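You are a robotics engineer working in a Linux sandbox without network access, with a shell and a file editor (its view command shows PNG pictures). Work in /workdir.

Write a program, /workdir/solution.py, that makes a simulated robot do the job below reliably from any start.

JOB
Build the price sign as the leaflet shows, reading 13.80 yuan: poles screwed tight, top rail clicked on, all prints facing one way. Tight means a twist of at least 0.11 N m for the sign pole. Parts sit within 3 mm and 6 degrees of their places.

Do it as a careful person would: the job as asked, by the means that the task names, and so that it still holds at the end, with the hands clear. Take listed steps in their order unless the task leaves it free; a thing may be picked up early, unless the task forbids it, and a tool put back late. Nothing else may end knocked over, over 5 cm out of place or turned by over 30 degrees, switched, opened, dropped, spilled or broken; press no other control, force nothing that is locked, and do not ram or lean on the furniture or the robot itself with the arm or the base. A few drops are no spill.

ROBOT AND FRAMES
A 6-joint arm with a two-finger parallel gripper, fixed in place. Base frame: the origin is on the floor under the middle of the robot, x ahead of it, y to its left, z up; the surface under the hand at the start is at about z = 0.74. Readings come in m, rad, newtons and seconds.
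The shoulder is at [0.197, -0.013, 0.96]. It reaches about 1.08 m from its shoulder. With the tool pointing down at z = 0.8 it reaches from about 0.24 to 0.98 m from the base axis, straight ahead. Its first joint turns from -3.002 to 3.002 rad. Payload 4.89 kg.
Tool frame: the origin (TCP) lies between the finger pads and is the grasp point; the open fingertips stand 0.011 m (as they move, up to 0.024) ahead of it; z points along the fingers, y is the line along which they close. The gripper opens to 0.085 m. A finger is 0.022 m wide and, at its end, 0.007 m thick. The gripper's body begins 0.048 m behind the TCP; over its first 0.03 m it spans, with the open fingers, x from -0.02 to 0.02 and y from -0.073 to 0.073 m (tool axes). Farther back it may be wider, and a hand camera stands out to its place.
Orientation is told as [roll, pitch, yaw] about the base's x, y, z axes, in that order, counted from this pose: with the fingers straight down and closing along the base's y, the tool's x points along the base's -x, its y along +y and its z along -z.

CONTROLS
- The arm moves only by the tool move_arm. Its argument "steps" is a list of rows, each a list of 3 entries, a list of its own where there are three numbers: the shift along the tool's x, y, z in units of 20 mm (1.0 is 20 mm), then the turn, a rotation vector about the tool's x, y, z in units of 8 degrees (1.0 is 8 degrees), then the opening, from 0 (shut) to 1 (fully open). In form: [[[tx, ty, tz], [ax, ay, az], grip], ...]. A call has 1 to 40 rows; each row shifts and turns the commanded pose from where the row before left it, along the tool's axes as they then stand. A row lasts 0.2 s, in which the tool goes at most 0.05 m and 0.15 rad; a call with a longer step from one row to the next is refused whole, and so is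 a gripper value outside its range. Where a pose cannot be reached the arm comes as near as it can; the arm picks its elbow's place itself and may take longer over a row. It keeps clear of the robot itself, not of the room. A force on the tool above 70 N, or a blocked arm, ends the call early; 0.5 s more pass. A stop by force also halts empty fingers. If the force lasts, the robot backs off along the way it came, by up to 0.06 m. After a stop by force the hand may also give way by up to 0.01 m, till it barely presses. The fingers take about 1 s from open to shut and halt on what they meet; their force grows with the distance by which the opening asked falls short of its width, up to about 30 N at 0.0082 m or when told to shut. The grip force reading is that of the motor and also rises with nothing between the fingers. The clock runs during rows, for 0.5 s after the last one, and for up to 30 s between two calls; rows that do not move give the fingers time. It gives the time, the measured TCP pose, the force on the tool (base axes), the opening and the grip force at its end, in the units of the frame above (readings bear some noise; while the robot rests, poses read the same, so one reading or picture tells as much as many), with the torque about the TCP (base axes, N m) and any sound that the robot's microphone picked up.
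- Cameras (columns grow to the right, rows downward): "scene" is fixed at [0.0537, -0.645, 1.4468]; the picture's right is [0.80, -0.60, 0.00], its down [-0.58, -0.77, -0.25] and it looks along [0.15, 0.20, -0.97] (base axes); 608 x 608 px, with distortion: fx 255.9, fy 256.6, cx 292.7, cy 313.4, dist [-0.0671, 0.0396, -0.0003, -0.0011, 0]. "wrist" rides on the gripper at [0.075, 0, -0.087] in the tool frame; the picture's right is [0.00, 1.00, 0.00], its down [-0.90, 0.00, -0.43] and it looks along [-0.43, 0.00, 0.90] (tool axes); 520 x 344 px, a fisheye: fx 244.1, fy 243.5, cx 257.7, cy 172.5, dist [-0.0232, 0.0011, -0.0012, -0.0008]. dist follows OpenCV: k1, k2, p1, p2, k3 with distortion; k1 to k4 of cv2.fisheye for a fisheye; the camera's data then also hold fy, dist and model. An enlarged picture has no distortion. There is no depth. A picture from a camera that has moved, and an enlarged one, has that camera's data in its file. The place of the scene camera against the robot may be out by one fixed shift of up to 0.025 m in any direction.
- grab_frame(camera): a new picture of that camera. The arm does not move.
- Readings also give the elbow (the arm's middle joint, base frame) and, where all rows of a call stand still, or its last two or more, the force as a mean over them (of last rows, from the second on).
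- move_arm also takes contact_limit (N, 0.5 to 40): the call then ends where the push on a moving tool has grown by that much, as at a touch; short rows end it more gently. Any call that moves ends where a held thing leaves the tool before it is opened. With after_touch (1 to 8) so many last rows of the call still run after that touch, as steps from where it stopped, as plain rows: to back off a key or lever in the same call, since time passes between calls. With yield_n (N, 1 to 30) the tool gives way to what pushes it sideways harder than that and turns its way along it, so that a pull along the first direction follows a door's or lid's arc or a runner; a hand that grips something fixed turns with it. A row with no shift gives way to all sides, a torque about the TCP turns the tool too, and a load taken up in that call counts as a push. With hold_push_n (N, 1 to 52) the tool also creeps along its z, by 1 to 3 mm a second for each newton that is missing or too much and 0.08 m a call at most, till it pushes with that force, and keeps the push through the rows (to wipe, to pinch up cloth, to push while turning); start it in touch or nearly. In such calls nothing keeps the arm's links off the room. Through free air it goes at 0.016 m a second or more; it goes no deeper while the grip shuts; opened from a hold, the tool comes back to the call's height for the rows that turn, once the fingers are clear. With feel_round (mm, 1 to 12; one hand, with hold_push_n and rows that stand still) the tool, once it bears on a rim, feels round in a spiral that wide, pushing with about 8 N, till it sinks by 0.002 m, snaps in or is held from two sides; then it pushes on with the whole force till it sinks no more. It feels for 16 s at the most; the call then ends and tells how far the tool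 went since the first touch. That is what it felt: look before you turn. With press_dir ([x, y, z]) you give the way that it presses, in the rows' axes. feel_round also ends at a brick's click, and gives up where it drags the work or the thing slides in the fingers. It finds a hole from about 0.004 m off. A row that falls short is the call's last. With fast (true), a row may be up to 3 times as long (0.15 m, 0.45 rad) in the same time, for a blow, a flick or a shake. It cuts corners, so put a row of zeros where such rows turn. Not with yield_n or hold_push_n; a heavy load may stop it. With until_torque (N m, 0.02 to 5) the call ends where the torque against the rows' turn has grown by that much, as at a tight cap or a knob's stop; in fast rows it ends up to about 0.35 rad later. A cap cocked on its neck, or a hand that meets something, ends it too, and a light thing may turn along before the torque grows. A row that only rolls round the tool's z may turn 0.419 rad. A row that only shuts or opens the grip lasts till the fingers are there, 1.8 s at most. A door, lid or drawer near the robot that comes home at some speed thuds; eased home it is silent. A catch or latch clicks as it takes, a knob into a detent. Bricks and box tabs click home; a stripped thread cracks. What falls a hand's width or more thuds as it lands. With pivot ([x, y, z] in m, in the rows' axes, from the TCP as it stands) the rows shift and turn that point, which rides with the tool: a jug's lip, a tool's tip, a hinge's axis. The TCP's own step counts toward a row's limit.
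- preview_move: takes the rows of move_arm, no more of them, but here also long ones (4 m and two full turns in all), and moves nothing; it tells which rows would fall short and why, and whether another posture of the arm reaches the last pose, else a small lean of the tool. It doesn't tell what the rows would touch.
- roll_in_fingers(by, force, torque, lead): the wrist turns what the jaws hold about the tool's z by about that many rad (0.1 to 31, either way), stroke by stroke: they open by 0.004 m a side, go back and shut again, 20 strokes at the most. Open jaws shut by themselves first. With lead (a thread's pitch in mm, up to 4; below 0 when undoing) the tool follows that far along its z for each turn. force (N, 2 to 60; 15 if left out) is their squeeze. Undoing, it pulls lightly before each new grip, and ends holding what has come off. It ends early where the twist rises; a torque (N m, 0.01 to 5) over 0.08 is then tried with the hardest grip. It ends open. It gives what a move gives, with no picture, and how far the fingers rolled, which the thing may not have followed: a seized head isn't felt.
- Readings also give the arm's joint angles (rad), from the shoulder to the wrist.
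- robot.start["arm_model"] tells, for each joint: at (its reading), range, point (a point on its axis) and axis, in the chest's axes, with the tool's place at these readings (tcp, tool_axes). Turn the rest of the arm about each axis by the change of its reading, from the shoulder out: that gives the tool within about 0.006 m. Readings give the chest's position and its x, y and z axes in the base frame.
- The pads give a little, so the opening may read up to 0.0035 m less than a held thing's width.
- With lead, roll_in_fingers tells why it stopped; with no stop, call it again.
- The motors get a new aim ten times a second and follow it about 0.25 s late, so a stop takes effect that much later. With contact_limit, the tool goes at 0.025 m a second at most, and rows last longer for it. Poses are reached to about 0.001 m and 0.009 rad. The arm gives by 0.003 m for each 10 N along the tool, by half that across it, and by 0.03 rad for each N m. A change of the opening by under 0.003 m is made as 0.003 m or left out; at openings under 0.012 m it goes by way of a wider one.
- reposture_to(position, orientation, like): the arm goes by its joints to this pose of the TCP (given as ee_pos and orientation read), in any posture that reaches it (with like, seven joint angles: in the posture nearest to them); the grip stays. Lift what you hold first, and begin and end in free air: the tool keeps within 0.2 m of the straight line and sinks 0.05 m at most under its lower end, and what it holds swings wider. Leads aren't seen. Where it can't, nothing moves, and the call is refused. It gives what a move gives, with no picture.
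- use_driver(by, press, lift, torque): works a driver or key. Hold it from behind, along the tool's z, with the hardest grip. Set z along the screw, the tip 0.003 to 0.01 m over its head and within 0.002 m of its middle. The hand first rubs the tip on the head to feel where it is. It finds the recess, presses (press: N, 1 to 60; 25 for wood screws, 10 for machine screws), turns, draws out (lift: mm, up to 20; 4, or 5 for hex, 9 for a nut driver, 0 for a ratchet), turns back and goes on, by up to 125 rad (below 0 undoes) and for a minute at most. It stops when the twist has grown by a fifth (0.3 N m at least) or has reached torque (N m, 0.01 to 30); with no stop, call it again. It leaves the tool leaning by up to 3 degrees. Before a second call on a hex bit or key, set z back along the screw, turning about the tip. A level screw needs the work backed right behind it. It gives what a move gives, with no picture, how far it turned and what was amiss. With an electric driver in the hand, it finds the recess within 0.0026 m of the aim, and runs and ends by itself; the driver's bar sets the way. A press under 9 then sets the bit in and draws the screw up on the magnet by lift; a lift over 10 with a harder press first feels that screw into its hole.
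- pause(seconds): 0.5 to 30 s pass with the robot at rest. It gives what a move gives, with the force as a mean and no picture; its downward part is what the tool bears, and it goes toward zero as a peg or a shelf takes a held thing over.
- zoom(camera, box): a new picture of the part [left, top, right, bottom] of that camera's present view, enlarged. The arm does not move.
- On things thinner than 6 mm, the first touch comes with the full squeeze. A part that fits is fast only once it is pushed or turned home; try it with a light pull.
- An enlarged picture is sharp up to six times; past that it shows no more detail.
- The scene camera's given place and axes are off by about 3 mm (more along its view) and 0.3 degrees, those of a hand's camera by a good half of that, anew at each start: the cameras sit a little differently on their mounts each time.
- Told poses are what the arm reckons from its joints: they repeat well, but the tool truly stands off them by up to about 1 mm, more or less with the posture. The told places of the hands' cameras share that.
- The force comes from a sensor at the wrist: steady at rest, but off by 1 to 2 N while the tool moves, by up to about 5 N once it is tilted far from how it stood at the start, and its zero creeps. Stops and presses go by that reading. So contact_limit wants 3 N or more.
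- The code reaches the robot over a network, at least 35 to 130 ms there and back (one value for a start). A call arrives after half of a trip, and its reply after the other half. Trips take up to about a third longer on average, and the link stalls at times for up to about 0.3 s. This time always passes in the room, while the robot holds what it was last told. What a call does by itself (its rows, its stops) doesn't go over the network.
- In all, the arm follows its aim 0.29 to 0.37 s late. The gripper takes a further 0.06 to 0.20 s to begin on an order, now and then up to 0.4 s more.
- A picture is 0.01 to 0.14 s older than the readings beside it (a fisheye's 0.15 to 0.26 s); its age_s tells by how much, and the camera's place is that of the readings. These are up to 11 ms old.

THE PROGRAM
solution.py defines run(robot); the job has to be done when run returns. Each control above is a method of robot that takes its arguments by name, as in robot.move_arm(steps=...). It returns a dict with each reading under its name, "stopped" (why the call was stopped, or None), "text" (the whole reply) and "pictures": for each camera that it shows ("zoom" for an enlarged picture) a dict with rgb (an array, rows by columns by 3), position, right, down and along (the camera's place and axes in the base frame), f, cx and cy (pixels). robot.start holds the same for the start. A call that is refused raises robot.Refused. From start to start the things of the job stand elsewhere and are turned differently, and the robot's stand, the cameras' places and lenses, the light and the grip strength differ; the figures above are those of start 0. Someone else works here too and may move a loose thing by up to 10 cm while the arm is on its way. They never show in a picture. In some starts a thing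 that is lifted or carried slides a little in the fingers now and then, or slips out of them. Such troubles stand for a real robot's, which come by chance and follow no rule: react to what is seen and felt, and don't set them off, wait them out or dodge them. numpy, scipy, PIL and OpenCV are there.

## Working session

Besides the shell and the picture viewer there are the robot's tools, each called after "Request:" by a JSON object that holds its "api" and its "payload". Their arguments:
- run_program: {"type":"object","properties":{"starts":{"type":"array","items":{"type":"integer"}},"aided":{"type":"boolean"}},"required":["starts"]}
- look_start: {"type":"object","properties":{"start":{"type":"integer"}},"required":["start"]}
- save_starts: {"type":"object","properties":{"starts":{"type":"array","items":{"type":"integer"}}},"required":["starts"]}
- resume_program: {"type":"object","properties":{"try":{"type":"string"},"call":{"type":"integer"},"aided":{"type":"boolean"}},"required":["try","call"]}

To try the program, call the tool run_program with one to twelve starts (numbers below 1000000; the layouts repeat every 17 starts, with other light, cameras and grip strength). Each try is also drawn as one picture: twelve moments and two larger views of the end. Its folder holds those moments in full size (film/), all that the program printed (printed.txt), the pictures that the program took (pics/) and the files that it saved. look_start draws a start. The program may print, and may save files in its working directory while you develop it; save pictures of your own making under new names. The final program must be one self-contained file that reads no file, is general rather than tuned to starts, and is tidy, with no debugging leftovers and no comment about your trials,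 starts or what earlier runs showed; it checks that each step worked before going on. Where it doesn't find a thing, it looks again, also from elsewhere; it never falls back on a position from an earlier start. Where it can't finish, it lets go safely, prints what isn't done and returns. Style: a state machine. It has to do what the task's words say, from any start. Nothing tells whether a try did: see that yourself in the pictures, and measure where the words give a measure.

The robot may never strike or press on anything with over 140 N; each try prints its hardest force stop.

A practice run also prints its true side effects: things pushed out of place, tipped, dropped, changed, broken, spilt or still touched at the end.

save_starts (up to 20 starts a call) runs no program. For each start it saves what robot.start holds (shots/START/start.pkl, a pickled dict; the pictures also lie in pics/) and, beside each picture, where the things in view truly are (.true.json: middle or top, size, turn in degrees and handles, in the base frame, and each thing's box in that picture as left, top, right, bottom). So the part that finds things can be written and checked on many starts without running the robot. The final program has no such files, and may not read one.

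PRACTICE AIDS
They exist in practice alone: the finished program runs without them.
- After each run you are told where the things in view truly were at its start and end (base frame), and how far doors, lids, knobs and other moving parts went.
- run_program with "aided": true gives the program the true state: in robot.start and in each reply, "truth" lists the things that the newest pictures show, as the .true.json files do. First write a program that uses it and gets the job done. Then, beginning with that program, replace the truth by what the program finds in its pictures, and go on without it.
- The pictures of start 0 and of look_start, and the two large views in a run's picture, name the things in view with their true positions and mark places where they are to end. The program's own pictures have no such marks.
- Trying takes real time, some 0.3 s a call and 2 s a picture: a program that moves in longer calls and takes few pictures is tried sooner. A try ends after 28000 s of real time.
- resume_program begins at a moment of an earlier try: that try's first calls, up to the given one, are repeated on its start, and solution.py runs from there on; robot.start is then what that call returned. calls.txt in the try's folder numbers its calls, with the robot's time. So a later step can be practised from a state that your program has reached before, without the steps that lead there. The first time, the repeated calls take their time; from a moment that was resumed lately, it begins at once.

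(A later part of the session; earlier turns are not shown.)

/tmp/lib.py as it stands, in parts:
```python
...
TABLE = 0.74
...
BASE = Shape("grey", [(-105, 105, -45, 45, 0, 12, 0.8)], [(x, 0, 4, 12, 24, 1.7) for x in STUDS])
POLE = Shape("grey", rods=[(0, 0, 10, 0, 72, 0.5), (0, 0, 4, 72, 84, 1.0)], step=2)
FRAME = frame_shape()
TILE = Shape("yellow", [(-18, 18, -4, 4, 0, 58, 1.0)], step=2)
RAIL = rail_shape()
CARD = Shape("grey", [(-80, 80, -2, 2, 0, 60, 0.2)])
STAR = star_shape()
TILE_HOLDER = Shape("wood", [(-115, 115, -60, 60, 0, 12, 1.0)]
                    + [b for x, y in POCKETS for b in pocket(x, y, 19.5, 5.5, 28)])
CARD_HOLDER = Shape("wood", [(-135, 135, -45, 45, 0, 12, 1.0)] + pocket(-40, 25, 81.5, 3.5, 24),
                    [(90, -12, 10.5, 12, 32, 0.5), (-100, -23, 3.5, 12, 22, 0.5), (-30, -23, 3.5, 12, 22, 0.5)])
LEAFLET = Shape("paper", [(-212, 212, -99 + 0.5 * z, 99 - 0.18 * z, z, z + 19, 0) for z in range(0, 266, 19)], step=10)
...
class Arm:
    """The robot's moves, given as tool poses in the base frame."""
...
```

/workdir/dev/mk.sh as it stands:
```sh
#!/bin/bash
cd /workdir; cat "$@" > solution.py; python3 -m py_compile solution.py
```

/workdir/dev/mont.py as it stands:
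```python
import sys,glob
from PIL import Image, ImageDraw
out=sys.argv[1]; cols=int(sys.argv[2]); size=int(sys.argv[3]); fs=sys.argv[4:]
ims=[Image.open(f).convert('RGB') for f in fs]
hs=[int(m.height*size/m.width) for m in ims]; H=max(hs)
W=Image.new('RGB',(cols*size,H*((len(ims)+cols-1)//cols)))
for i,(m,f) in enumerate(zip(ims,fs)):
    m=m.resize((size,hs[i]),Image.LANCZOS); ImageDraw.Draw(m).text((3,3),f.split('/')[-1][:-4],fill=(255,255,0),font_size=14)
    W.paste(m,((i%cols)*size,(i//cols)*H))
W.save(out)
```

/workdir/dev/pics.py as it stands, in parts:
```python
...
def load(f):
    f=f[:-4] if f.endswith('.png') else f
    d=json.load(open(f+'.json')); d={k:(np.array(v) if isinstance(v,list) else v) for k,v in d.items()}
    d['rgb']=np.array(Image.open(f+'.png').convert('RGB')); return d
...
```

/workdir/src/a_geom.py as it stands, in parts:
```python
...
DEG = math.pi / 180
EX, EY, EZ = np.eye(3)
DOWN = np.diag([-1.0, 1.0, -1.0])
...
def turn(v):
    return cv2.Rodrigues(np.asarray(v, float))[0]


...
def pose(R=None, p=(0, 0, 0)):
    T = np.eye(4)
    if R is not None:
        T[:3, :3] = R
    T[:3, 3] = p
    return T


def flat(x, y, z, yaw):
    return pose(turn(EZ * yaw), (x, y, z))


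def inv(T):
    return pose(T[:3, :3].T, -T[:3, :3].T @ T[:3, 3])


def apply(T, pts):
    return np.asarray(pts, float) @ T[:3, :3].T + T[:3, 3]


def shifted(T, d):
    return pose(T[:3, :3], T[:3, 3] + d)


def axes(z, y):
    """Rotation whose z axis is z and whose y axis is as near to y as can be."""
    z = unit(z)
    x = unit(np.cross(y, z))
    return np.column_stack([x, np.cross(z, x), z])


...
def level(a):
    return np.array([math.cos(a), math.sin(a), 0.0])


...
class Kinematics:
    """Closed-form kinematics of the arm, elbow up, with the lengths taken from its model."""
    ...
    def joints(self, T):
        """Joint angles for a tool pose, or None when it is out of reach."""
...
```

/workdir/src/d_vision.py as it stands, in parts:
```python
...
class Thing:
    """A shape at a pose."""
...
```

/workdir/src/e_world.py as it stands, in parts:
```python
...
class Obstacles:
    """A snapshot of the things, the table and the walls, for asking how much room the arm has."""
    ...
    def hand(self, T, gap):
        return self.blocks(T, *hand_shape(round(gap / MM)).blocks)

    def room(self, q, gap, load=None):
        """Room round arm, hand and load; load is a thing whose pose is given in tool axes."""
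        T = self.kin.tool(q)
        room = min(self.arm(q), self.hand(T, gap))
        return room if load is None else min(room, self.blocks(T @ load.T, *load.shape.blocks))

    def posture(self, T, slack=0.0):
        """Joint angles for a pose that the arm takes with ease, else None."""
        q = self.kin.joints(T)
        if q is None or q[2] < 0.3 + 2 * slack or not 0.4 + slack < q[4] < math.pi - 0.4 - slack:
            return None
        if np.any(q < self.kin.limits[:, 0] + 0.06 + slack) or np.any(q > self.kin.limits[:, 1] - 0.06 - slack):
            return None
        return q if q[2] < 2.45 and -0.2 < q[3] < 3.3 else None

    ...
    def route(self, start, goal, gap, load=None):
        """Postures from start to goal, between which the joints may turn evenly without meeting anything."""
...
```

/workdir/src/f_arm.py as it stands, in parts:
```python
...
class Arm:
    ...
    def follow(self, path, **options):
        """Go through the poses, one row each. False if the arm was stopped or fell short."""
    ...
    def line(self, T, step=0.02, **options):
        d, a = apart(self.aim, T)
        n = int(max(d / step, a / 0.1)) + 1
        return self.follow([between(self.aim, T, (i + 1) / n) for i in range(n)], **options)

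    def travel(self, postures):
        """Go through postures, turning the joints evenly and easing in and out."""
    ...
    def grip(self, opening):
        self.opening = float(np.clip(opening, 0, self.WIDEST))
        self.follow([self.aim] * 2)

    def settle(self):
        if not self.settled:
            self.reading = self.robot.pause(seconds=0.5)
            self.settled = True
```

View /workdir/pics/m.png

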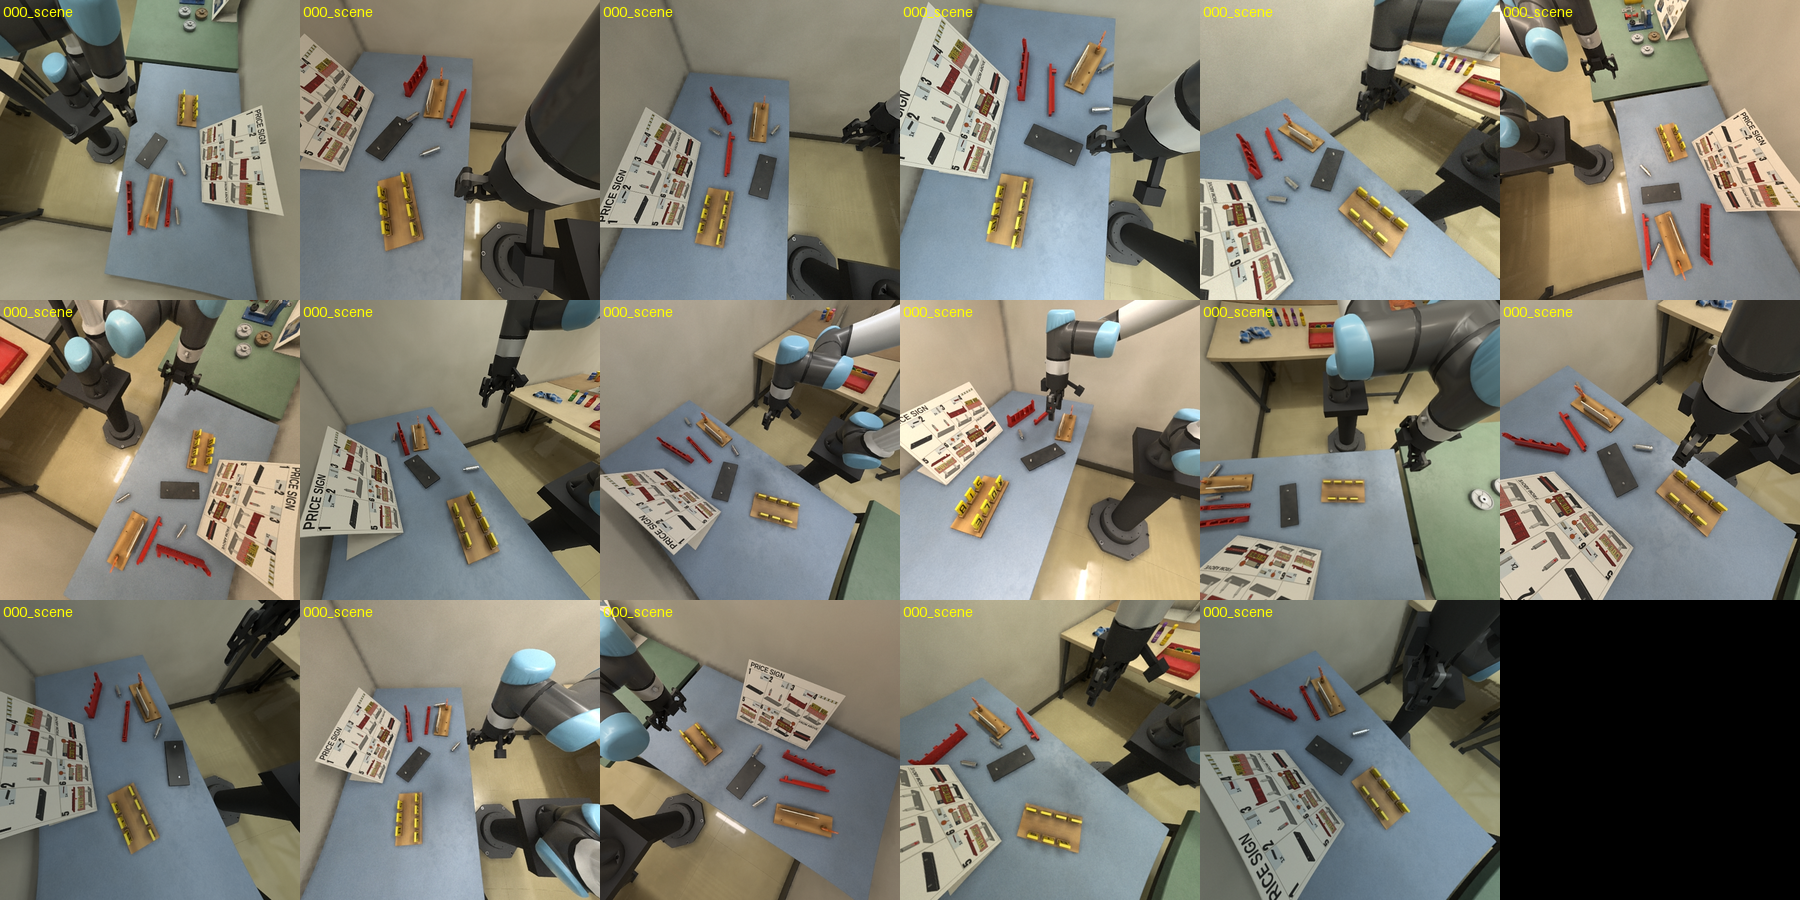

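```bash
cd /workdir; python3 - <<'E'
import json
for s in (16,8,10,12):
    print('start',s)
    for t in json.load(open(f'shots/{s}/pics/000_scene.true.json'))['things']:
        print('  ',t['name'],t['centre'],t['yaw'],t['tilt'])
E
cat dev/x4.py | head -40; head -30 runs/007_start16/printed.txt
```

```text
start 16
   sign base [0.501, 0.495, 0.752] 153.0 0
   price frame [0.819, 0.296, 0.782] -20.0 0
   yuan tile [0.288, 0.553, 0.781] -45.0 0
   number one tile [0.287, 0.667, 0.781] -45.0 0
   number three tile [0.173, 0.668, 0.781] -45.0 0
   number eight tile [0.249, 0.705, 0.781] -45.0 0
   number zero tile [0.25, 0.591, 0.781] -45.0 0
   name card [0.573, 0.21, 0.782] -54.0 0
   orange starburst [0.619, 0.083, 0.795] -54.0 0
   sign pole [0.704, 0.09, 0.751] 179.0 90
   sign pole [0.37, 0.362, 0.751] -154.0 90
   top rail [0.662, 0.226, 0.755] -53.0 0
   number five tile [0.325, 0.629, 0.781] -45.0 0
   number seven tile [0.211, 0.629, 0.781] -45.0 0
   tile holder [0.259, 0.639, 0.754] -45.0 0
start 8
   sign base [0.437, 0.565, 0.752] -64.0 0
   price frame [0.784, 0.627, 0.782] 9.0 0
   yuan tile [0.234, 0.514, 0.781] 24.0 0
   number one tile [0.128, 0.554, 0.781] 24.0 0
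   number three tile [0.087, 0.447, 0.781] 24.0 0
   number eight tile [0.078, 0.531, 0.781] 24.0 0
   number zero tile [0.185, 0.492, 0.781] 24.0 0
   name card [0.689, 0.401, 0.782] -4.0 0
   orange starburst [0.816, 0.355, 0.795] -4.0 0
   sign pole [0.914, 0.435, 0.751] 166.0 90
   sign pole [0.522, 0.393, 0.751] -20.0 90
   top rail [0.7, 0.529, 0.755] -6.0 0
   number seven tile [0.136, 0.47, 0.781] 24.0 0
   tile holder [0.144, 0.517, 0.754] 24.0 0
   number five tile [0.177, 0.576, 0.781] 24.0 0
   card holder [0.727, 0.373, 0.756] -4.0 0
start 10
   sign base [0.363, 0.652, 0.752] -84.0 0
   price frame [0.689, 0.71, 0.782] 1.0 0
   yuan tile [0.152, 0.554, 0.781] -5.0 0
   number one tile [0.078, 0.641, 0.781] -5.0 0
   number three tile [-0.01, 0.568, 0.781] -5.0 0
   number eight tile [0.024, 0.645, 0.781] -5.0 0
   number zero tile [0.098, 0.559, 0.781] -5.0 0
   name card [0.672, 0.548, 0.782] 0.0 0
   orange starburst [0.802, 0.511, 0.795] 0.0 0
   sign pole [0.764, 0.594, 0.751] 95.0 90
   sign pole [0.795, 0.446, 0.754] -40.0 85
   top rail [0.692, 0.641, 0.755] -2.0 0
   number seven tile [0.044, 0.563, 0.781] -5.0 0
   tile holder [0.074, 0.601, 0.754] -5.0 0
   number five tile [0.131, 0.636, 0.781] -5.0 0
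start 12
   sign base [0.329, 0.468, 0.752] -15.0 0
   price frame [0.801, 0.75, 0.782] 159.0 0
   yuan tile [0.265, 0.69, 0.781] 9.0 0
   number one tile [0.173, 0.756, 0.781] 9.0 0
   number three tile [0.106, 0.664, 0.781] 9.0 0
   number eight tile [0.119, 0.747, 0.781] 9.0 0
   number zero tile [0.212, 0.681, 0.781] 9.0 0
   name card [0.664, 0.521, 0.782] 3.0 0
   orange starburst [0.796, 0.491, 0.795] 3.0 0
   sign pole [0.501, 0.495, 0.751] 141.0 90
   sign pole [0.812, 0.617, 0.751] 180.0 90
   top rail [0.615, 0.623, 0.755] -20.0 0
   card holder [0.706, 0.498, 0.756] 3.0 0
import pickle
def run(robot):
    m=M(robot)
    tr={t['name']:t for t in robot.start['truth']}
    f=tr['sign base']; c=np.array(f['centre']); y=f['yaw']
    s=c+level(y*DEG)*0.07+EZ*0.012
    T=pose(turn(EZ*0.7)@DOWN,s+EZ*0.07)
    m.joint(shifted(T,EZ*0.08)); m.line(T)
    log=[]
    def snap(tag):
        p=robot.zoom(camera='wrist',box=[215,129,301,215])['pictures']['zoom']
        log.append((tag,m.cmd.copy(),m.T,m.r['joint angles'],p))
    snap('arrive'); m.r=robot.pause(seconds=0.5); snap('pause'); m.r=robot.pause(seconds=1); snap('pause')
    for d in ([0.3,0,0],[0.3,0,0],[0.3,0,0],[-0.3,0,0],[-0.3,0,0],[0,0.5,0],[0,-0.5,0],[0,2,0],[0,-2,0],[0,0,-10],[0,0,10],[10,0,0],[-10,0,0],[0,10,0],[0,-10,0]):
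        m.line(shifted(m.cmd,np.array(d)*MM)); snap(str(d)); m.r=robot.pause(seconds=0.5); snap('pause')
    pickle.dump((s,log),open('log.pkl','wb'))
1 frametop at [0.7344 0.3268 0.782 ] -110.0 0
unreach frametop [0.7908 0.3063 0.782 ] -110.0
unreach frametop [0.8472 0.2857 0.782 ] -110.0
unreach frametop [0.9036 0.2652 0.782 ] -110.0
unreach frame [0.819 0.296 0.782] 70.0
unreach frame [0.819 0.296 0.782] -20.0
2 frame at [0.819 0.296 0.782] -110.0 60
3 railtop at [0.6078 0.2979 0.755 ] -143.0 0
4 railside at [0.6078 0.2979 0.755 ] 37.0 45
5 railtop at [0.7162 0.1541 0.755 ] -143.0 0
6 railside at [0.7162 0.1541 0.755 ] 37.0 45
7 pole at [0.37  0.362 0.751] -64.0 5
8 pole at [0.37  0.362 0.751] -154.0 50
unreach pole [0.37  0.362 0.751] 26.0
9 pole at [0.37  0.362 0.751] -64.0 50
10 pole at [0.37  0.362 0.751] -244.0 50
1 0.0853 0.0 72.2
0.5 0.0425 0.0 73.9
0.25 0.0211 0.0 75.7
0.1 0.0084 0.1 77.2
0 0.0 30.7 78.5
```

Request:
{"api": "look_start", "payload": {"start": 16}}

```text
t: 0.0
ee_pos: [0.2835, 0.4025, 1.0632]
orientation: [0.0, 0.0, 0.002]
ft_force: [0.0, 0.0, 0.0]
ft_torque: [0.0, 0.0, 0.0]
finger_gap: 0.0853
grasp_force: 0.0
joint angles: [0.768, -0.103, 0.0, 1.873, 1.77, 1.571, 0.768]
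elbow: [0.0241, -0.025, 1.383]
chest position: [-0.0, -0.0001, 0.9598]
chest axes: [[1.0, 0.0, 0.0], [0.0, 1.0, 0.0], [0.0, 0.0, 1.0]]
pictures: runs/012_start16/pics/000_scene.png, runs/012_start16/pics/000_wrist.png
```

View /workdir/runs/012_start16/pics/000_scene.png

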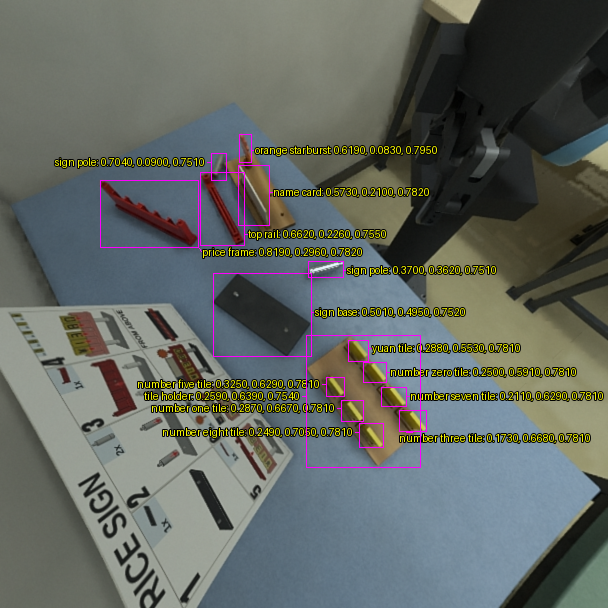

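```bash
cd /workdir; python3 dev/mont.py pics/m.png 4 400 runs/007_start16/pics/035_zoom.png runs/007_start16/pics/040_zoom.png runs/007_start16/pics/045_zoom.png runs/007_start16/pics/050_zoom.png; ls runs/007_start16/pics | grep png | tail -20
```

```text
005_zoom.png
010_zoom.png
014_zoom.png
020_zoom.png
025_zoom.png
030_zoom.png
035_zoom.png
040_zoom.png
045_zoom.png
050_zoom.png
053_wrist.png
054_zoom.png
057_wrist.png
058_zoom.png
060_wrist.png
061_zoom.png
063_wrist.png
064_zoom.png
066_wrist.png
067_zoom.png
```

View /workdir/pics/m.png

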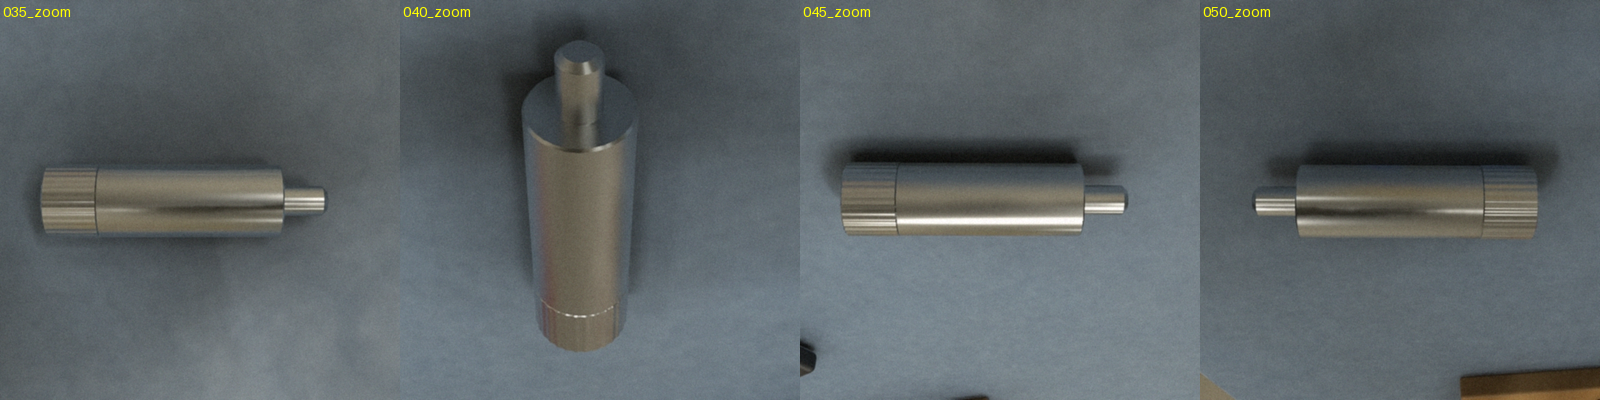

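```bash
cd /workdir; cat > dev/truth.py <<'E'

SHAPES={'sign base':BASE,'price frame':FRAME,'name card':CARD,'orange starburst':STAR,'sign pole':POLE,'top rail':RAIL,'tile holder':TILE_HOLDER,'card holder':CARD_HOLDER,'leaflet':LEAFLET}
def truth_thing(t):
    sh=SHAPES.get(t['name'],TILE); y=t['yaw']*DEG
    if sh is POLE and t['tilt']>45:
        z=level(y)*math.sin(t['tilt']*DEG)+EZ*math.cos(t['tilt']*DEG)
        return Thing(sh,pose(axes(z,level(y+math.pi/2)),np.array(t['centre'])-z*0.042))
    return Thing(sh,flat(t['centre'][0],t['centre'][1],t['foot_top_z'][0],y))
def show_truth(robot,*names):
    r=robot.grab_frame(camera='scene')
    for t in r['truth']:
        if any(n in t['name'] for n in names): print('   TRUE',{k:v for k,v in t.items() if k!='box'})
    return r['truth']
E
cat > dev/e1.py <<'E'

def run(robot):
    arm=Arm(robot)
    tr=robot.start['truth']
    things=[truth_thing(t) for t in tr]
    base=[t for t in things if t.shape is BASE][0]
    pole=min([t for t in things if t.shape is POLE],key=lambda t:np.linalg.norm(t.T[:2,3]))
    ob=Obstacles(arm.kin,things,[])
    def go(T,load=None):
        q=ob.posture(T); assert q is not None
        way=ob.route(arm.joints,q,arm.opening,load); assert way is not None
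        print('travel',arm.travel(way),len(way))
    def say(tag): print(tag,arm.reading['text'].replace('\n','; '))
    a=pole.T[:3,2]; th=45*DEG
    z=-a*math.sin(th)-EZ*math.cos(th); y=np.cross(EZ,a)
    R=axes(z,y)
    if R[2,0]<0: R=axes(z,-y)
    tip=apply(pole.T,[0,0,0.045]); tip[2]=TABLE+0.0105
    G=pose(R,tip-z*0.024+EZ*0.0); G=shifted(G,EZ*0.0005)
    G[:3,3]+=z*0.0
    print('room',ob.hand(G,0.035))
    arm.opening=0.04
    go(shifted(G,-z*0.05)); arm.line(G,0.01); say('at')
    arm.grip(0); say('grip')
    held=Thing(POLE,inv(G)@pole.T)
    arm.line(shifted(G,EZ*0.08))
    robot.grab_frame(camera='wrist')
    ob=Obstacles(arm.kin,[t for t in things if t is not pole],[])
    best=None
    for yaw in np.arange(0,360,15)*DEG:
        P=flat(0.37,0.33,TABLE,yaw); T=P@inv(held.T); q=ob.posture(T,0.1)
        if q is None: continue
        c=np.abs(q-arm.joints).sum()-20*ob.room(q,0.02)
        if best is None or c<best[0]: best=c,T,P
    _,T,P=best
    go(shifted(T,EZ*0.03),held); arm.settle(); say('over')
    robot.grab_frame(camera='wrist')
    arm.line(shifted(T,EZ*0.006)); ok=arm.line(shifted(T,-EZ*0.004),0.002,contact_limit=4); say('down'); print(arm.pose[:3,3]-T[:3,3])
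    arm.reading=robot.pause(seconds=1); say('pause'); print(arm.pose[:3,3]-T[:3,3])
    show_truth(robot,'pole')
    arm.grip(0.04); say('open'); print(arm.pose[:3,3]-T[:3,3])
    arm.line(shifted(arm.aim,-arm.aim[:3,2]*0.06))
    robot.grab_frame(camera='wrist')
    t=min([t for t in show_truth(robot,'pole') if 'pole' in t['name']],key=lambda t:t['tilt'])
    stud=apply(base.T,[0.07,0,0.024])
    q=arm.joints
    G=pose(turn(EZ*(q[0]))@DOWN,[t['centre'][0],t['centre'][1],TABLE+0.062])
    ob=Obstacles(arm.kin,[t for t in things if t is not pole]+[Thing(POLE,P)],[])
    go(shifted(G,EZ*0.06)); arm.line(G,0.01); arm.grip(0); say('regrip')
    arm.line(shifted(G,EZ*0.06))
    T=pose(G[:3,:3],stud+EZ*0.062)
    arm.line(shifted(T,EZ*0.03)); arm.line(shifted(T,EZ*0.006)); arm.settle(); robot.grab_frame(camera='wrist')
    show_truth(robot,'pole','base')
    arm.line(shifted(T,-EZ*0.012),0.002,contact_limit=5); say('down'); print(arm.pose[:3,3]-T[:3,3])
    show_truth(robot,'pole','base')
    arm.follow([arm.aim]*3,hold_push_n=8,feel_round=3); say('feel'); print(arm.pose[:3,3]-T[:3,3])
    show_truth(robot,'pole','base'); robot.grab_frame(camera='wrist')
    for i in range(4):
        arm.reading=robot.roll_in_fingers(by=25,force=15,torque=0.2,lead=1.25); say('roll'); print(arm.pose[:3,3]-T[:3,3])
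        show_truth(robot,'pole','base'); robot.grab_frame(camera='wrist')
E
dev/mk.sh src/[a-f]_*.py dev/truth.py dev/e1.py
```

```text
(no output)
```

Request:
{"api": "run_program", "payload": {"starts": [16], "aided": true}}

```text
start 16: the program crashed; ended at 0 s after 0 calls; force stops 0; side effects: none; picture: runs/013_start16/film.png
truly, at the start (base frame, m): sign base middle [0.501, 0.495, 0.752], turned 153.0 degrees; price frame middle [0.819, 0.296, 0.782], turned -20.0 degrees; yuan tile middle [0.288, 0.553, 0.781], turned -45.0 degrees; number one tile middle [0.287, 0.667, 0.781], turned -45.0 degrees; number three tile middle [0.173, 0.668, 0.781], turned -45.0 degrees; number eight tile middle [0.249, 0.705, 0.781], turned -45.0 degrees; number zero tile middle [0.25, 0.591, 0.781], turned -45.0 degrees; name card middle [0.573, 0.21, 0.782], turned -54.0 degrees; orange starburst middle [0.619, 0.083, 0.795], turned -54.0 degrees; sign pole middle [0.704, 0.09, 0.751], turned 179.0 degrees; sign pole middle [0.37, 0.362, 0.751], turned -154.0 degrees; top rail middle [0.662, 0.226, 0.755], turned -53.0 degrees; number five tile middle [0.325, 0.629, 0.781], turned -45.0 degrees; number seven tile middle [0.211, 0.629, 0.781], turned -45.0 degrees; tile holder middle [0.259, 0.639, 0.754], turned -45.0 degrees
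truly, at the end (base frame, m): sign base middle [0.501, 0.495, 0.752], turned 153.0 degrees; price frame middle [0.819, 0.296, 0.782], turned -20.0 degrees; yuan tile middle [0.288, 0.553, 0.781], turned -45.0 degrees; number one tile middle [0.287, 0.667, 0.781], turned -45.0 degrees; number three tile middle [0.173, 0.668, 0.781], turned -45.0 degrees; number eight tile middle [0.249, 0.705, 0.781], turned -45.0 degrees; number zero tile middle [0.25, 0.591, 0.781], turned -45.0 degrees; name card middle [0.573, 0.21, 0.782], turned -54.0 degrees; orange starburst middle [0.619, 0.083, 0.795], turned -54.0 degrees; sign pole middle [0.704, 0.09, 0.751], turned 179.0 degrees; sign pole middle [0.37, 0.362, 0.751], turned -154.0 degrees; top rail middle [0.662, 0.226, 0.755], turned -53.0 degrees; number five tile middle [0.325, 0.629, 0.781], turned -45.0 degrees; number seven tile middle [0.211, 0.629, 0.781], turned -45.0 degrees; tile holder middle [0.259, 0.639, 0.754], turned -45.0 degrees
room 0.003763549400710886
Traceback (most recent call last):
  File "solution.py", line 868, in run
    go(shifted(G,-z*0.05)); arm.line(G,0.01); say('at')
    ~~^^^^^^^^^^^^^^^^^^^^
  File "solution.py", line 855, in go
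    q=ob.posture(T); assert q is not None
                            ^^^^^^^^^^^^^
AssertionError
```

```bash
cd /workdir; cat > /tmp/t.py <<'E'
import pickle,glob
exec(''.join(open(f).read() for f in sorted(glob.glob('src/[a-f]_*.py'))))
np.set_printoptions(precision=3,suppress=True,linewidth=160)
s=pickle.load(open('shots/16/start.pkl','rb')); K=Kinematics(s)
print(K.origin,K.upper,K.fore,K.side,K.knuckle,K.hand); print(K.limits)
a=level(-154*DEG)
for th in (20,30,45):
  for sg in (1,-1):
    z=-a*math.sin(th*DEG)-EZ*math.cos(th*DEG); R=axes(z,sg*np.cross(EZ,a))
    print(th,sg,K.joints(pose(R,np.array([0.37,0.362,0.751])-z*0.074)))
E
python3 /tmp/t.py
```

```text
[ 0.06 -0.    0.96] 0.42504627735634215 0.3919829198855101 0.13397044 0.09993623999999998 0.24198609999999998
[[-2.967  2.967]
 [-1.658  1.955]
 [ 0.035  2.862]
 [-1.152  4.765]
 [-2.967  2.967]
 [-3.054  3.054]]
20 1 [ 0.616  0.243  2.48   3.068  1.626 -2.989]
20 -1 [0.616 0.243 2.48  3.068 1.626 0.152]
30 1 [ 0.642  0.347  2.593  3.457  1.664 -2.978]
30 -1 [0.642 0.347 2.593 3.457 1.664 0.163]
45 1 [ 0.691  0.697  2.682  4.149  1.738 -2.972]
45 -1 [0.691 0.697 2.682 4.149 1.738 0.169]
```

```bash
cd /workdir; sed -i 's/return q if q\[2\] < 2.45 and -0.2 < q\[3\] < 3.3 else None/return q if q[2] < 2.7 and -0.2 < q[3] < 4.4 else None/' src/e_world.py; sed -i 's/th=45\*DEG/th=35*DEG/; s/    if R\[2,0\]<0: R=axes(z,-y)/    R=min((axes(z,y),axes(z,-y)),key=lambda R:-R[2,0])/' dev/e1.py; cat > /tmp/t.py <<'E'
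import pickle,glob
exec(''.join(open(f).read() for f in sorted(glob.glob('src/[a-f]_*.py'))))
np.set_printoptions(precision=3,suppress=True,linewidth=160)
s=pickle.load(open('shots/16/start.pkl','rb')); K=Kinematics(s)
a=level(-154*DEG)
for th in (35,):
  for sg in (1,-1):
    z=-a*math.sin(th*DEG)-EZ*math.cos(th*DEG); R=axes(z,sg*np.cross(EZ,a))
    print(th,sg,R[2,0],K.joints(pose(R,np.array([0.37,0.362,0.751])-z*0.074)))
E
python3 /tmp/t.py; dev/mk.sh src/[a-f]_*.py dev/truth.py dev/e1.py
```

```text
35 1 0.5735764363510462 [ 0.657  0.44   2.636  3.677  1.687 -2.974]
35 -1 -0.5735764363510462 [0.657 0.44  2.636 3.677 1.687 0.167]
```

Request:
{"api": "run_program", "payload": {"starts": [16], "aided": true}}

```text
start 16: the program ran to its end; ended at 74 s after 42 calls; force stops 0; side effects: none; picture: runs/014_start16/film.png
truly, at the start (base frame, m): sign base middle [0.501, 0.495, 0.752], turned 153.0 degrees; price frame middle [0.819, 0.296, 0.782], turned -20.0 degrees; yuan tile middle [0.288, 0.553, 0.781], turned -45.0 degrees; number one tile middle [0.287, 0.667, 0.781], turned -45.0 degrees; number three tile middle [0.173, 0.668, 0.781], turned -45.0 degrees; number eight tile middle [0.249, 0.705, 0.781], turned -45.0 degrees; number zero tile middle [0.25, 0.591, 0.781], turned -45.0 degrees; name card middle [0.573, 0.21, 0.782], turned -54.0 degrees; orange starburst middle [0.619, 0.083, 0.795], turned -54.0 degrees; sign pole middle [0.704, 0.09, 0.751], turned 179.0 degrees; sign pole middle [0.37, 0.362, 0.751], turned -154.0 degrees; top rail middle [0.662, 0.226, 0.755], turned -53.0 degrees; number five tile middle [0.325, 0.629, 0.781], turned -45.0 degrees; number seven tile middle [0.211, 0.629, 0.781],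 turned -45.0 degrees; tile holder middle [0.259, 0.639, 0.754], turned -45.0 degrees
truly, at the end (base frame, m): sign base middle [0.501, 0.495, 0.752], turned 153.0 degrees; price frame middle [0.819, 0.296, 0.782], turned -20.0 degrees; yuan tile middle [0.288, 0.553, 0.781], turned -45.0 degrees; number one tile middle [0.287, 0.667, 0.781], turned -45.0 degrees; number three tile middle [0.173, 0.668, 0.781], turned -45.0 degrees; number eight tile middle [0.249, 0.705, 0.781], turned -45.0 degrees; number zero tile middle [0.25, 0.591, 0.781], turned -45.0 degrees; name card middle [0.573, 0.21, 0.782], turned -54.0 degrees; orange starburst middle [0.619, 0.083, 0.795], turned -54.0 degrees; sign pole middle [0.704, 0.09, 0.751], turned 179.0 degrees; sign pole middle [0.363, 0.39, 0.751], turned 15.0 degrees; top rail middle [0.662, 0.226, 0.755], turned -53.0 degrees; number five tile middle [0.325, 0.629, 0.781], turned -45.0 degrees; tile holder middle [0.259, 0.639, 0.754], turned -45.0 degrees; leaflet middle [0.607, 0.712, 0.873], turned -38.0 degrees; number seven tile middle [0.211, 0.629, 0.781], turned -45.0 degrees
rolled: 0.0; strokes: 0; stopped: the jaws are shut, and hold nothing
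[ 0.00077046  0.00042067 -0.0384    ]
   TRUE {'name': 'sign base', 'centre': [0.501, 0.495, 0.752], 'size': [0.21, 0.09, 0.024], 'yaw': 153.0, 'tilt': 0, 'foot_top_z': [0.74, 0.764]}
   TRUE {'name': 'sign pole', 'centre': [0.704, 0.09, 0.751], 'size': [0.022, 0.022, 0.084], 'yaw': 179.0, 'tilt': 90, 'foot_top_z': [0.738, 0.763]}
   TRUE {'name': 'sign pole', 'centre': [0.363, 0.39, 0.751], 'size': [0.022, 0.022, 0.084], 'yaw': 15.0, 'tilt': 90, 'foot_top_z': [0.739, 0.763]}
roll t: 71.8; ee_pos: [0.4394, 0.5272, 0.7876]; orientation: [-0.002, 0.002, -0.241]; ft_force: [0.3, -0.8, 0.2]; mean force: [0.44, -0.89, 0.36]; ft_torque: [0.11, 0.07, -0.01]; finger_gap: 0.0; grasp_force: 30.7; joint angles: [0.738, 0.637, 0.0, 1.698, 2.334, 1.569, 0.979]; elbow: [0.2419, 0.1761, 1.3009]; chest position: [-0.0, -0.0001, 0.9598]; chest axes: [[1.0, 0.0, 0.0], [0.0, 1.0, 0.0], [0.0, 0.0, 1.0]]; fingers rolled: 0.0; strokes: 0; stopped: the jaws are shut, and hold nothing
[ 0.00077046  0.00042067 -0.0384    ]
   TRUE {'name': 'sign base', 'centre': [0.501, 0.495, 0.752], 'size': [0.21, 0.09, 0.024], 'yaw': 153.0, 'tilt': 0, 'foot_top_z': [0.74, 0.764]}
   TRUE {'name': 'sign pole', 'centre': [0.704, 0.09, 0.751], 'size': [0.022, 0.022, 0.084], 'yaw': 179.0, 'tilt': 90, 'foot_top_z': [0.738, 0.763]}
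   TRUE {'name': 'sign pole', 'centre': [0.363, 0.39, 0.751], 'size': [0.022, 0.022, 0.084], 'yaw': 15.0, 'tilt': 90, 'foot_top_z': [0.739, 0.763]}
roll t: 74.2; ee_pos: [0.4394, 0.5272, 0.7876]; orientation: [-0.002, 0.002, -0.241]; ft_force: [0.4, -0.9, 0.4]; mean force: [0.41, -0.91, 0.4]; ft_torque: [0.12, 0.07, 0.0]; finger_gap: 0.0; grasp_force: 30.6; joint angles: [0.738, 0.637, 0.0, 1.698, 2.334, 1.569, 0.979]; elbow: [0.2419, 0.1761, 1.3009]; chest position: [-0.0, -0.0001, 0.9598]; chest axes: [[1.0, 0.0, 0.0], [0.0, 1.0, 0.0], [0.0, 0.0, 1.0]]; fingers rolled: 0.0; strokes: 0; stopped: the jaws are shut, and hold nothing
[ 0.00077046  0.00042067 -0.0384    ]
   TRUE {'name': 'sign base', 'centre': [0.501, 0.495, 0.752], 'size': [0.21, 0.09, 0.024], 'yaw': 153.0, 'tilt': 0, 'foot_top_z': [0.74, 0.764]}
   TRUE {'name': 'sign pole', 'centre': [0.704, 0.09, 0.751], 'size': [0.022, 0.022, 0.084], 'yaw': 179.0, 'tilt': 90, 'foot_top_z': [0.738, 0.763]}
   TRUE {'name': 'sign pole', 'centre': [0.363, 0.39, 0.751], 'size': [0.022, 0.022, 0.084], 'yaw': 15.0, 'tilt': 90, 'foot_top_z': [0.739, 0.763]}
```

```bash
cd /workdir; cut -c1-330 runs/014_start16/printed.txt | sed 's/joint angles.*chest axes[^;]*//' | head -24; python3 dev/mont.py pics/m.png 3 500 $(ls runs/014_start16/pics/*wrist.png | head -4) 
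```

```text
room 0.005318222573504228
travel True 3
at t: 9.1; ee_pos: [0.3543, 0.3544, 0.7706]; orientation: [0.002, 0.613, -2.69]; ft_force: [0.6, -1.3, 0.2]; ft_torque: [0.09, 0.09, 0.06]; finger_gap: 0.0409; grasp_force: 0.0; joint angles: [0.644, 0.63, 0.0, 2.566, 3.8, 1.682, -2.985]; elbow: [0.256, 0.156, 1.303]; joints allow a turn about the tool's z of: [5.934, 0.0]; ches
grip t: 10.8; ee_pos: [0.3552, 0.3545, 0.7705]; orientation: [0.002, 0.613, -2.69]; ft_force: [0.1, -1.1, 1.0]; mean force: [0.09, -1.05, 0.85]; ft_torque: [0.03, 0.11, 0.03]; finger_gap: 0.022; grasp_force: 37.6; joint angles: [0.642, 0.632, 0.0, 2.564, 3.8, 1.682, -2.986]; elbow: [0.257, 0.156, 1.303]; joints allow a turn abou
travel True 3
over t: 19.1; ee_pos: [0.3697, 0.31, 0.8292]; orientation: [0.003, -0.963, 1.569]; ft_force: [1.1, 0.8, 0.3]; mean force: [1.13, 0.78, 0.47]; ft_torque: [-0.25, 0.05, 0.1]; finger_gap: 0.022; grasp_force: 38.1; joint angles: [-0.073, 0.316, 0.0, 2.646, 2.854, 0.613, -1.702]; elbow: [0.1919, -0.0029, 1.3639]; chest position: [-0.
down t: 22.1; ee_pos: [0.3696, 0.3101, 0.7987]; orientation: [0.0, -0.967, 1.571]; ft_force: [2.1, 0.6, 1.6]; ft_torque: [-0.19, 0.1, 0.19]; finger_gap: 0.022; grasp_force: 37.6; joint angles: [-0.075, 0.469, 0.0, 2.649, 3.009, 0.609, -1.703]; elbow: [0.2519, -0.007, 1.3391]; joints allow a turn about the tool's z of: [4.712, -1
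[-4.00000000e-04 -2.40350937e-04 -6.58344724e-05]
pause t: 23.7; ee_pos: [0.3695, 0.3103, 0.7988]; orientation: [-0.002, -0.958, 1.573]; ft_force: [0.8, 0.3, 0.5]; mean force: [1.23, 0.64, 0.47]; ft_torque: [-0.07, 0.06, 0.08]; finger_gap: 0.022; grasp_force: 38.1; joint angles: [-0.072, 0.464, 0.0, 2.649, 3.012, 0.616, -1.696]; elbow: [0.2498, -0.007, 1.34]; chest position: [-
[-5.00000000e-04 -4.03509371e-05  3.41655276e-05]
   TRUE {'name': 'sign pole', 'centre': [0.704, 0.09, 0.751], 'size': [0.022, 0.022, 0.084], 'yaw': 179.0, 'tilt': 90, 'foot_top_z': [0.738, 0.763]}
   TRUE {'name': 'sign pole', 'centre': [0.37, 0.33, 0.782], 'size': [0.022, 0.022, 0.084], 'yaw': -90.0, 'tilt': 0, 'foot_top_z': [0.74, 0.824]}
open t: 25.3; ee_pos: [0.3695, 0.3102, 0.7988]; orientation: [-0.002, -0.958, 1.573]; ft_force: [1.1, 0.4, 0.0]; mean force: [0.96, 0.51, 0.29]; ft_torque: [-0.08, 0.04, 0.09]; finger_gap: 0.0397; grasp_force: 0.1; joint angles: [-0.072, 0.464, 0.0, 2.649, 3.012, 0.616, -1.696]; elbow: [0.2498, -0.007, 1.34]; joints allow a turn
[-5.00000000e-04 -1.40350937e-04  3.41655276e-05]
   TRUE {'name': 'sign pole', 'centre': [0.704, 0.09, 0.751], 'size': [0.022, 0.022, 0.084], 'yaw': 179.0, 'tilt': 90, 'foot_top_z': [0.738, 0.763]}
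   TRUE {'name': 'sign pole', 'centre': [0.37, 0.33, 0.782], 'size': [0.022, 0.022, 0.084], 'yaw': -90.0, 'tilt': 0, 'foot_top_z': [0.74, 0.824]}
travel True 3
regrip t: 36.0; ee_pos: [0.37, 0.3307, 0.8019]; orientation: [-0.005, -0.002, -0.243]; ft_force: [0.1, -0.5, 1.2]; mean force: [0.11, -0.13, 0.79]; ft_torque: [0.05, 0.04, 0.01]; finger_gap: 0.0217; grasp_force: 37.5; joint angles: [0.52, 0.274, 0.0, 2.274, 2.546, 1.576, 0.763]; elbow: [0.1561, 0.0631, 1.369]; joints allow a tur
   TRUE {'name': 'sign base', 'centre': [0.501, 0.495, 0.752], 'size': [0.21, 0.09, 0.024], 'yaw': 153.0, 'tilt': 0, 'foot_top_z': [0.74, 0.764]}
   TRUE {'name': 'sign pole', 'centre': [0.704, 0.09, 0.751], 'size': [0.022, 0.022, 0.084], 'yaw': 179.0, 'tilt': 90, 'foot_top_z': [0.738, 0.763]}
   TRUE {'name': 'sign pole', 'centre': [0.363, 0.39, 0.751], 'size': [0.022, 0.022, 0.084], 'yaw': 15.0, 'tilt': 90, 'foot_top_z': [0.739, 0.763]}
down t: 45.6; ee_pos: [0.4385, 0.5266, 0.8133]; orientation: [-0.002, 0.0, -0.243]; ft_force: [0.3, -0.2, 1.6]; ft_torque: [0.02, 0.05, 0.01]; finger_gap: 0.0; grasp_force: 31.2; joint angles: [0.74, 0.595, 0.0, 1.688, 2.281, 1.571, 0.981]; elbow: [0.2309, 0.1661, 1.3118]; joints allow a turn about the tool's z of: [2.094, -4.01
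[-0.00012954 -0.00017933 -0.0127    ]
   TRUE {'name': 'sign base', 'centre': [0.501, 0.495, 0.752], 'size': [0.21, 0.09, 0.024], 'yaw': 153.0, 'tilt': 0, 'foot_top_z': [0.74, 0.764]}
```

View /workdir/pics/m.png

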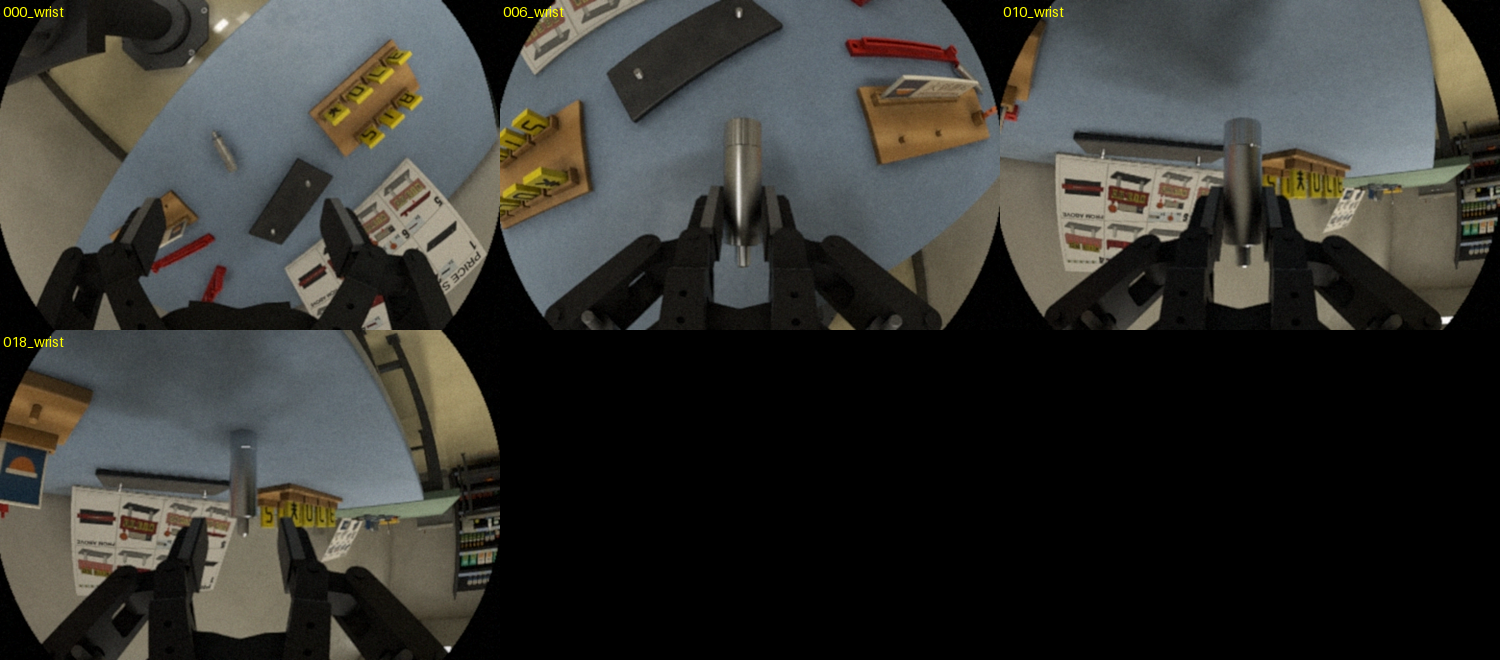

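```bash
cd /workdir; cat runs/014_start16/calls.txt | cut -c1-200 | sed -n 18,32p; ls runs/014_start16/film
```

```text
18 34.3 s move_arm
19 36.0 s move_arm
20 37.6 s move_arm
21 40.5 s move_arm
22 41.6 s move_arm
23 42.7 s pause
24 42.8 s grab_frame
25 42.9 s grab_frame
26 45.6 s move_arm
27 45.7 s grab_frame
28 64.6 s move_arm
29 64.7 s grab_frame
30 64.8 s grab_frame
31 67.0 s roll_in_fingers
32 67.1 s grab_frame
00_0s.png
01_18s.png
02_24s.png
03_27s.png
04_32s.png
05_43s.png
06_43s.png
07_65s.png
08_65s.png
09_69s.png
10_72s.png
11_74s.png
```

View /workdir/runs/014_start16/film.png

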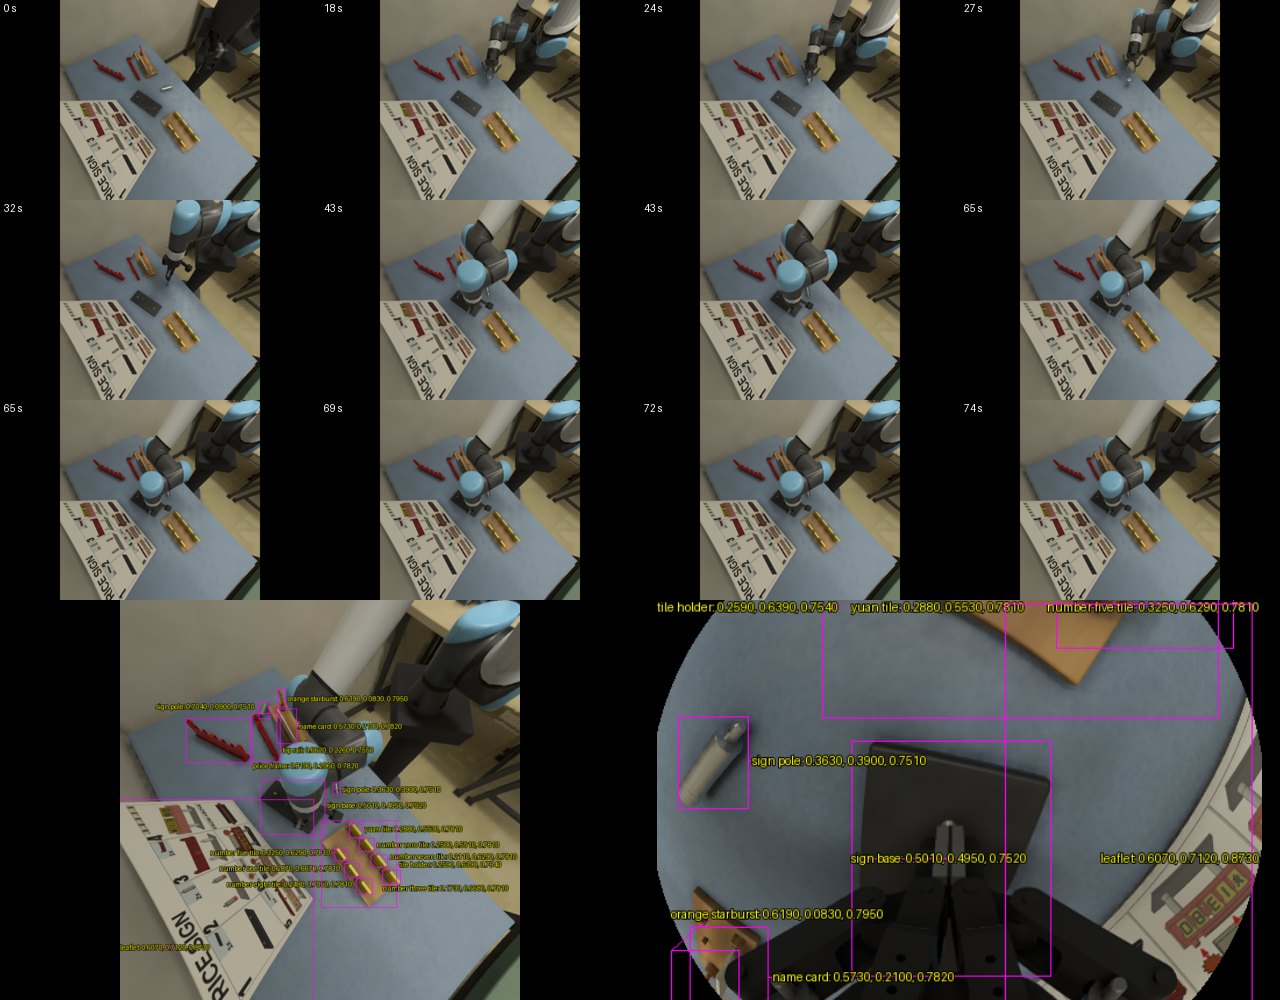

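```bash
cd /workdir; cat > dev/log.py <<'E'

import re as _re
class Logged:
    def __init__(self,robot):
        self._r=robot; self.start=robot.start; self.Refused=robot.Refused; self.n=0
    def __getattr__(self,name):
        f=getattr(self._r,name)
        def call(**k):
            r=f(**k); self.n+=1
            if name not in('zoom','grab_frame','preview_move'):
                keep=[l for l in r['text'].split('\n') if not _re.match('joint|elbow|chest|orient|mean force',l)]
                print(f'  [{self.n}]',name,{a:(len(b) if a=='steps' else b) for a,b in k.items()},'; '.join(keep),'| stopped:',r['stopped'] if r['stopped'] else '')
            return r
        return call
E
sed -i 's/^    arm=Arm(robot)/    robot=Logged(robot); arm=Arm(robot)/; s/    def say(tag): .*/    def say(tag): print(tag)/' dev/e1.py; dev/mk.sh src/[a-f]_*.py dev/truth.py dev/log.py dev/e1.py
```

```text
(no output)
```

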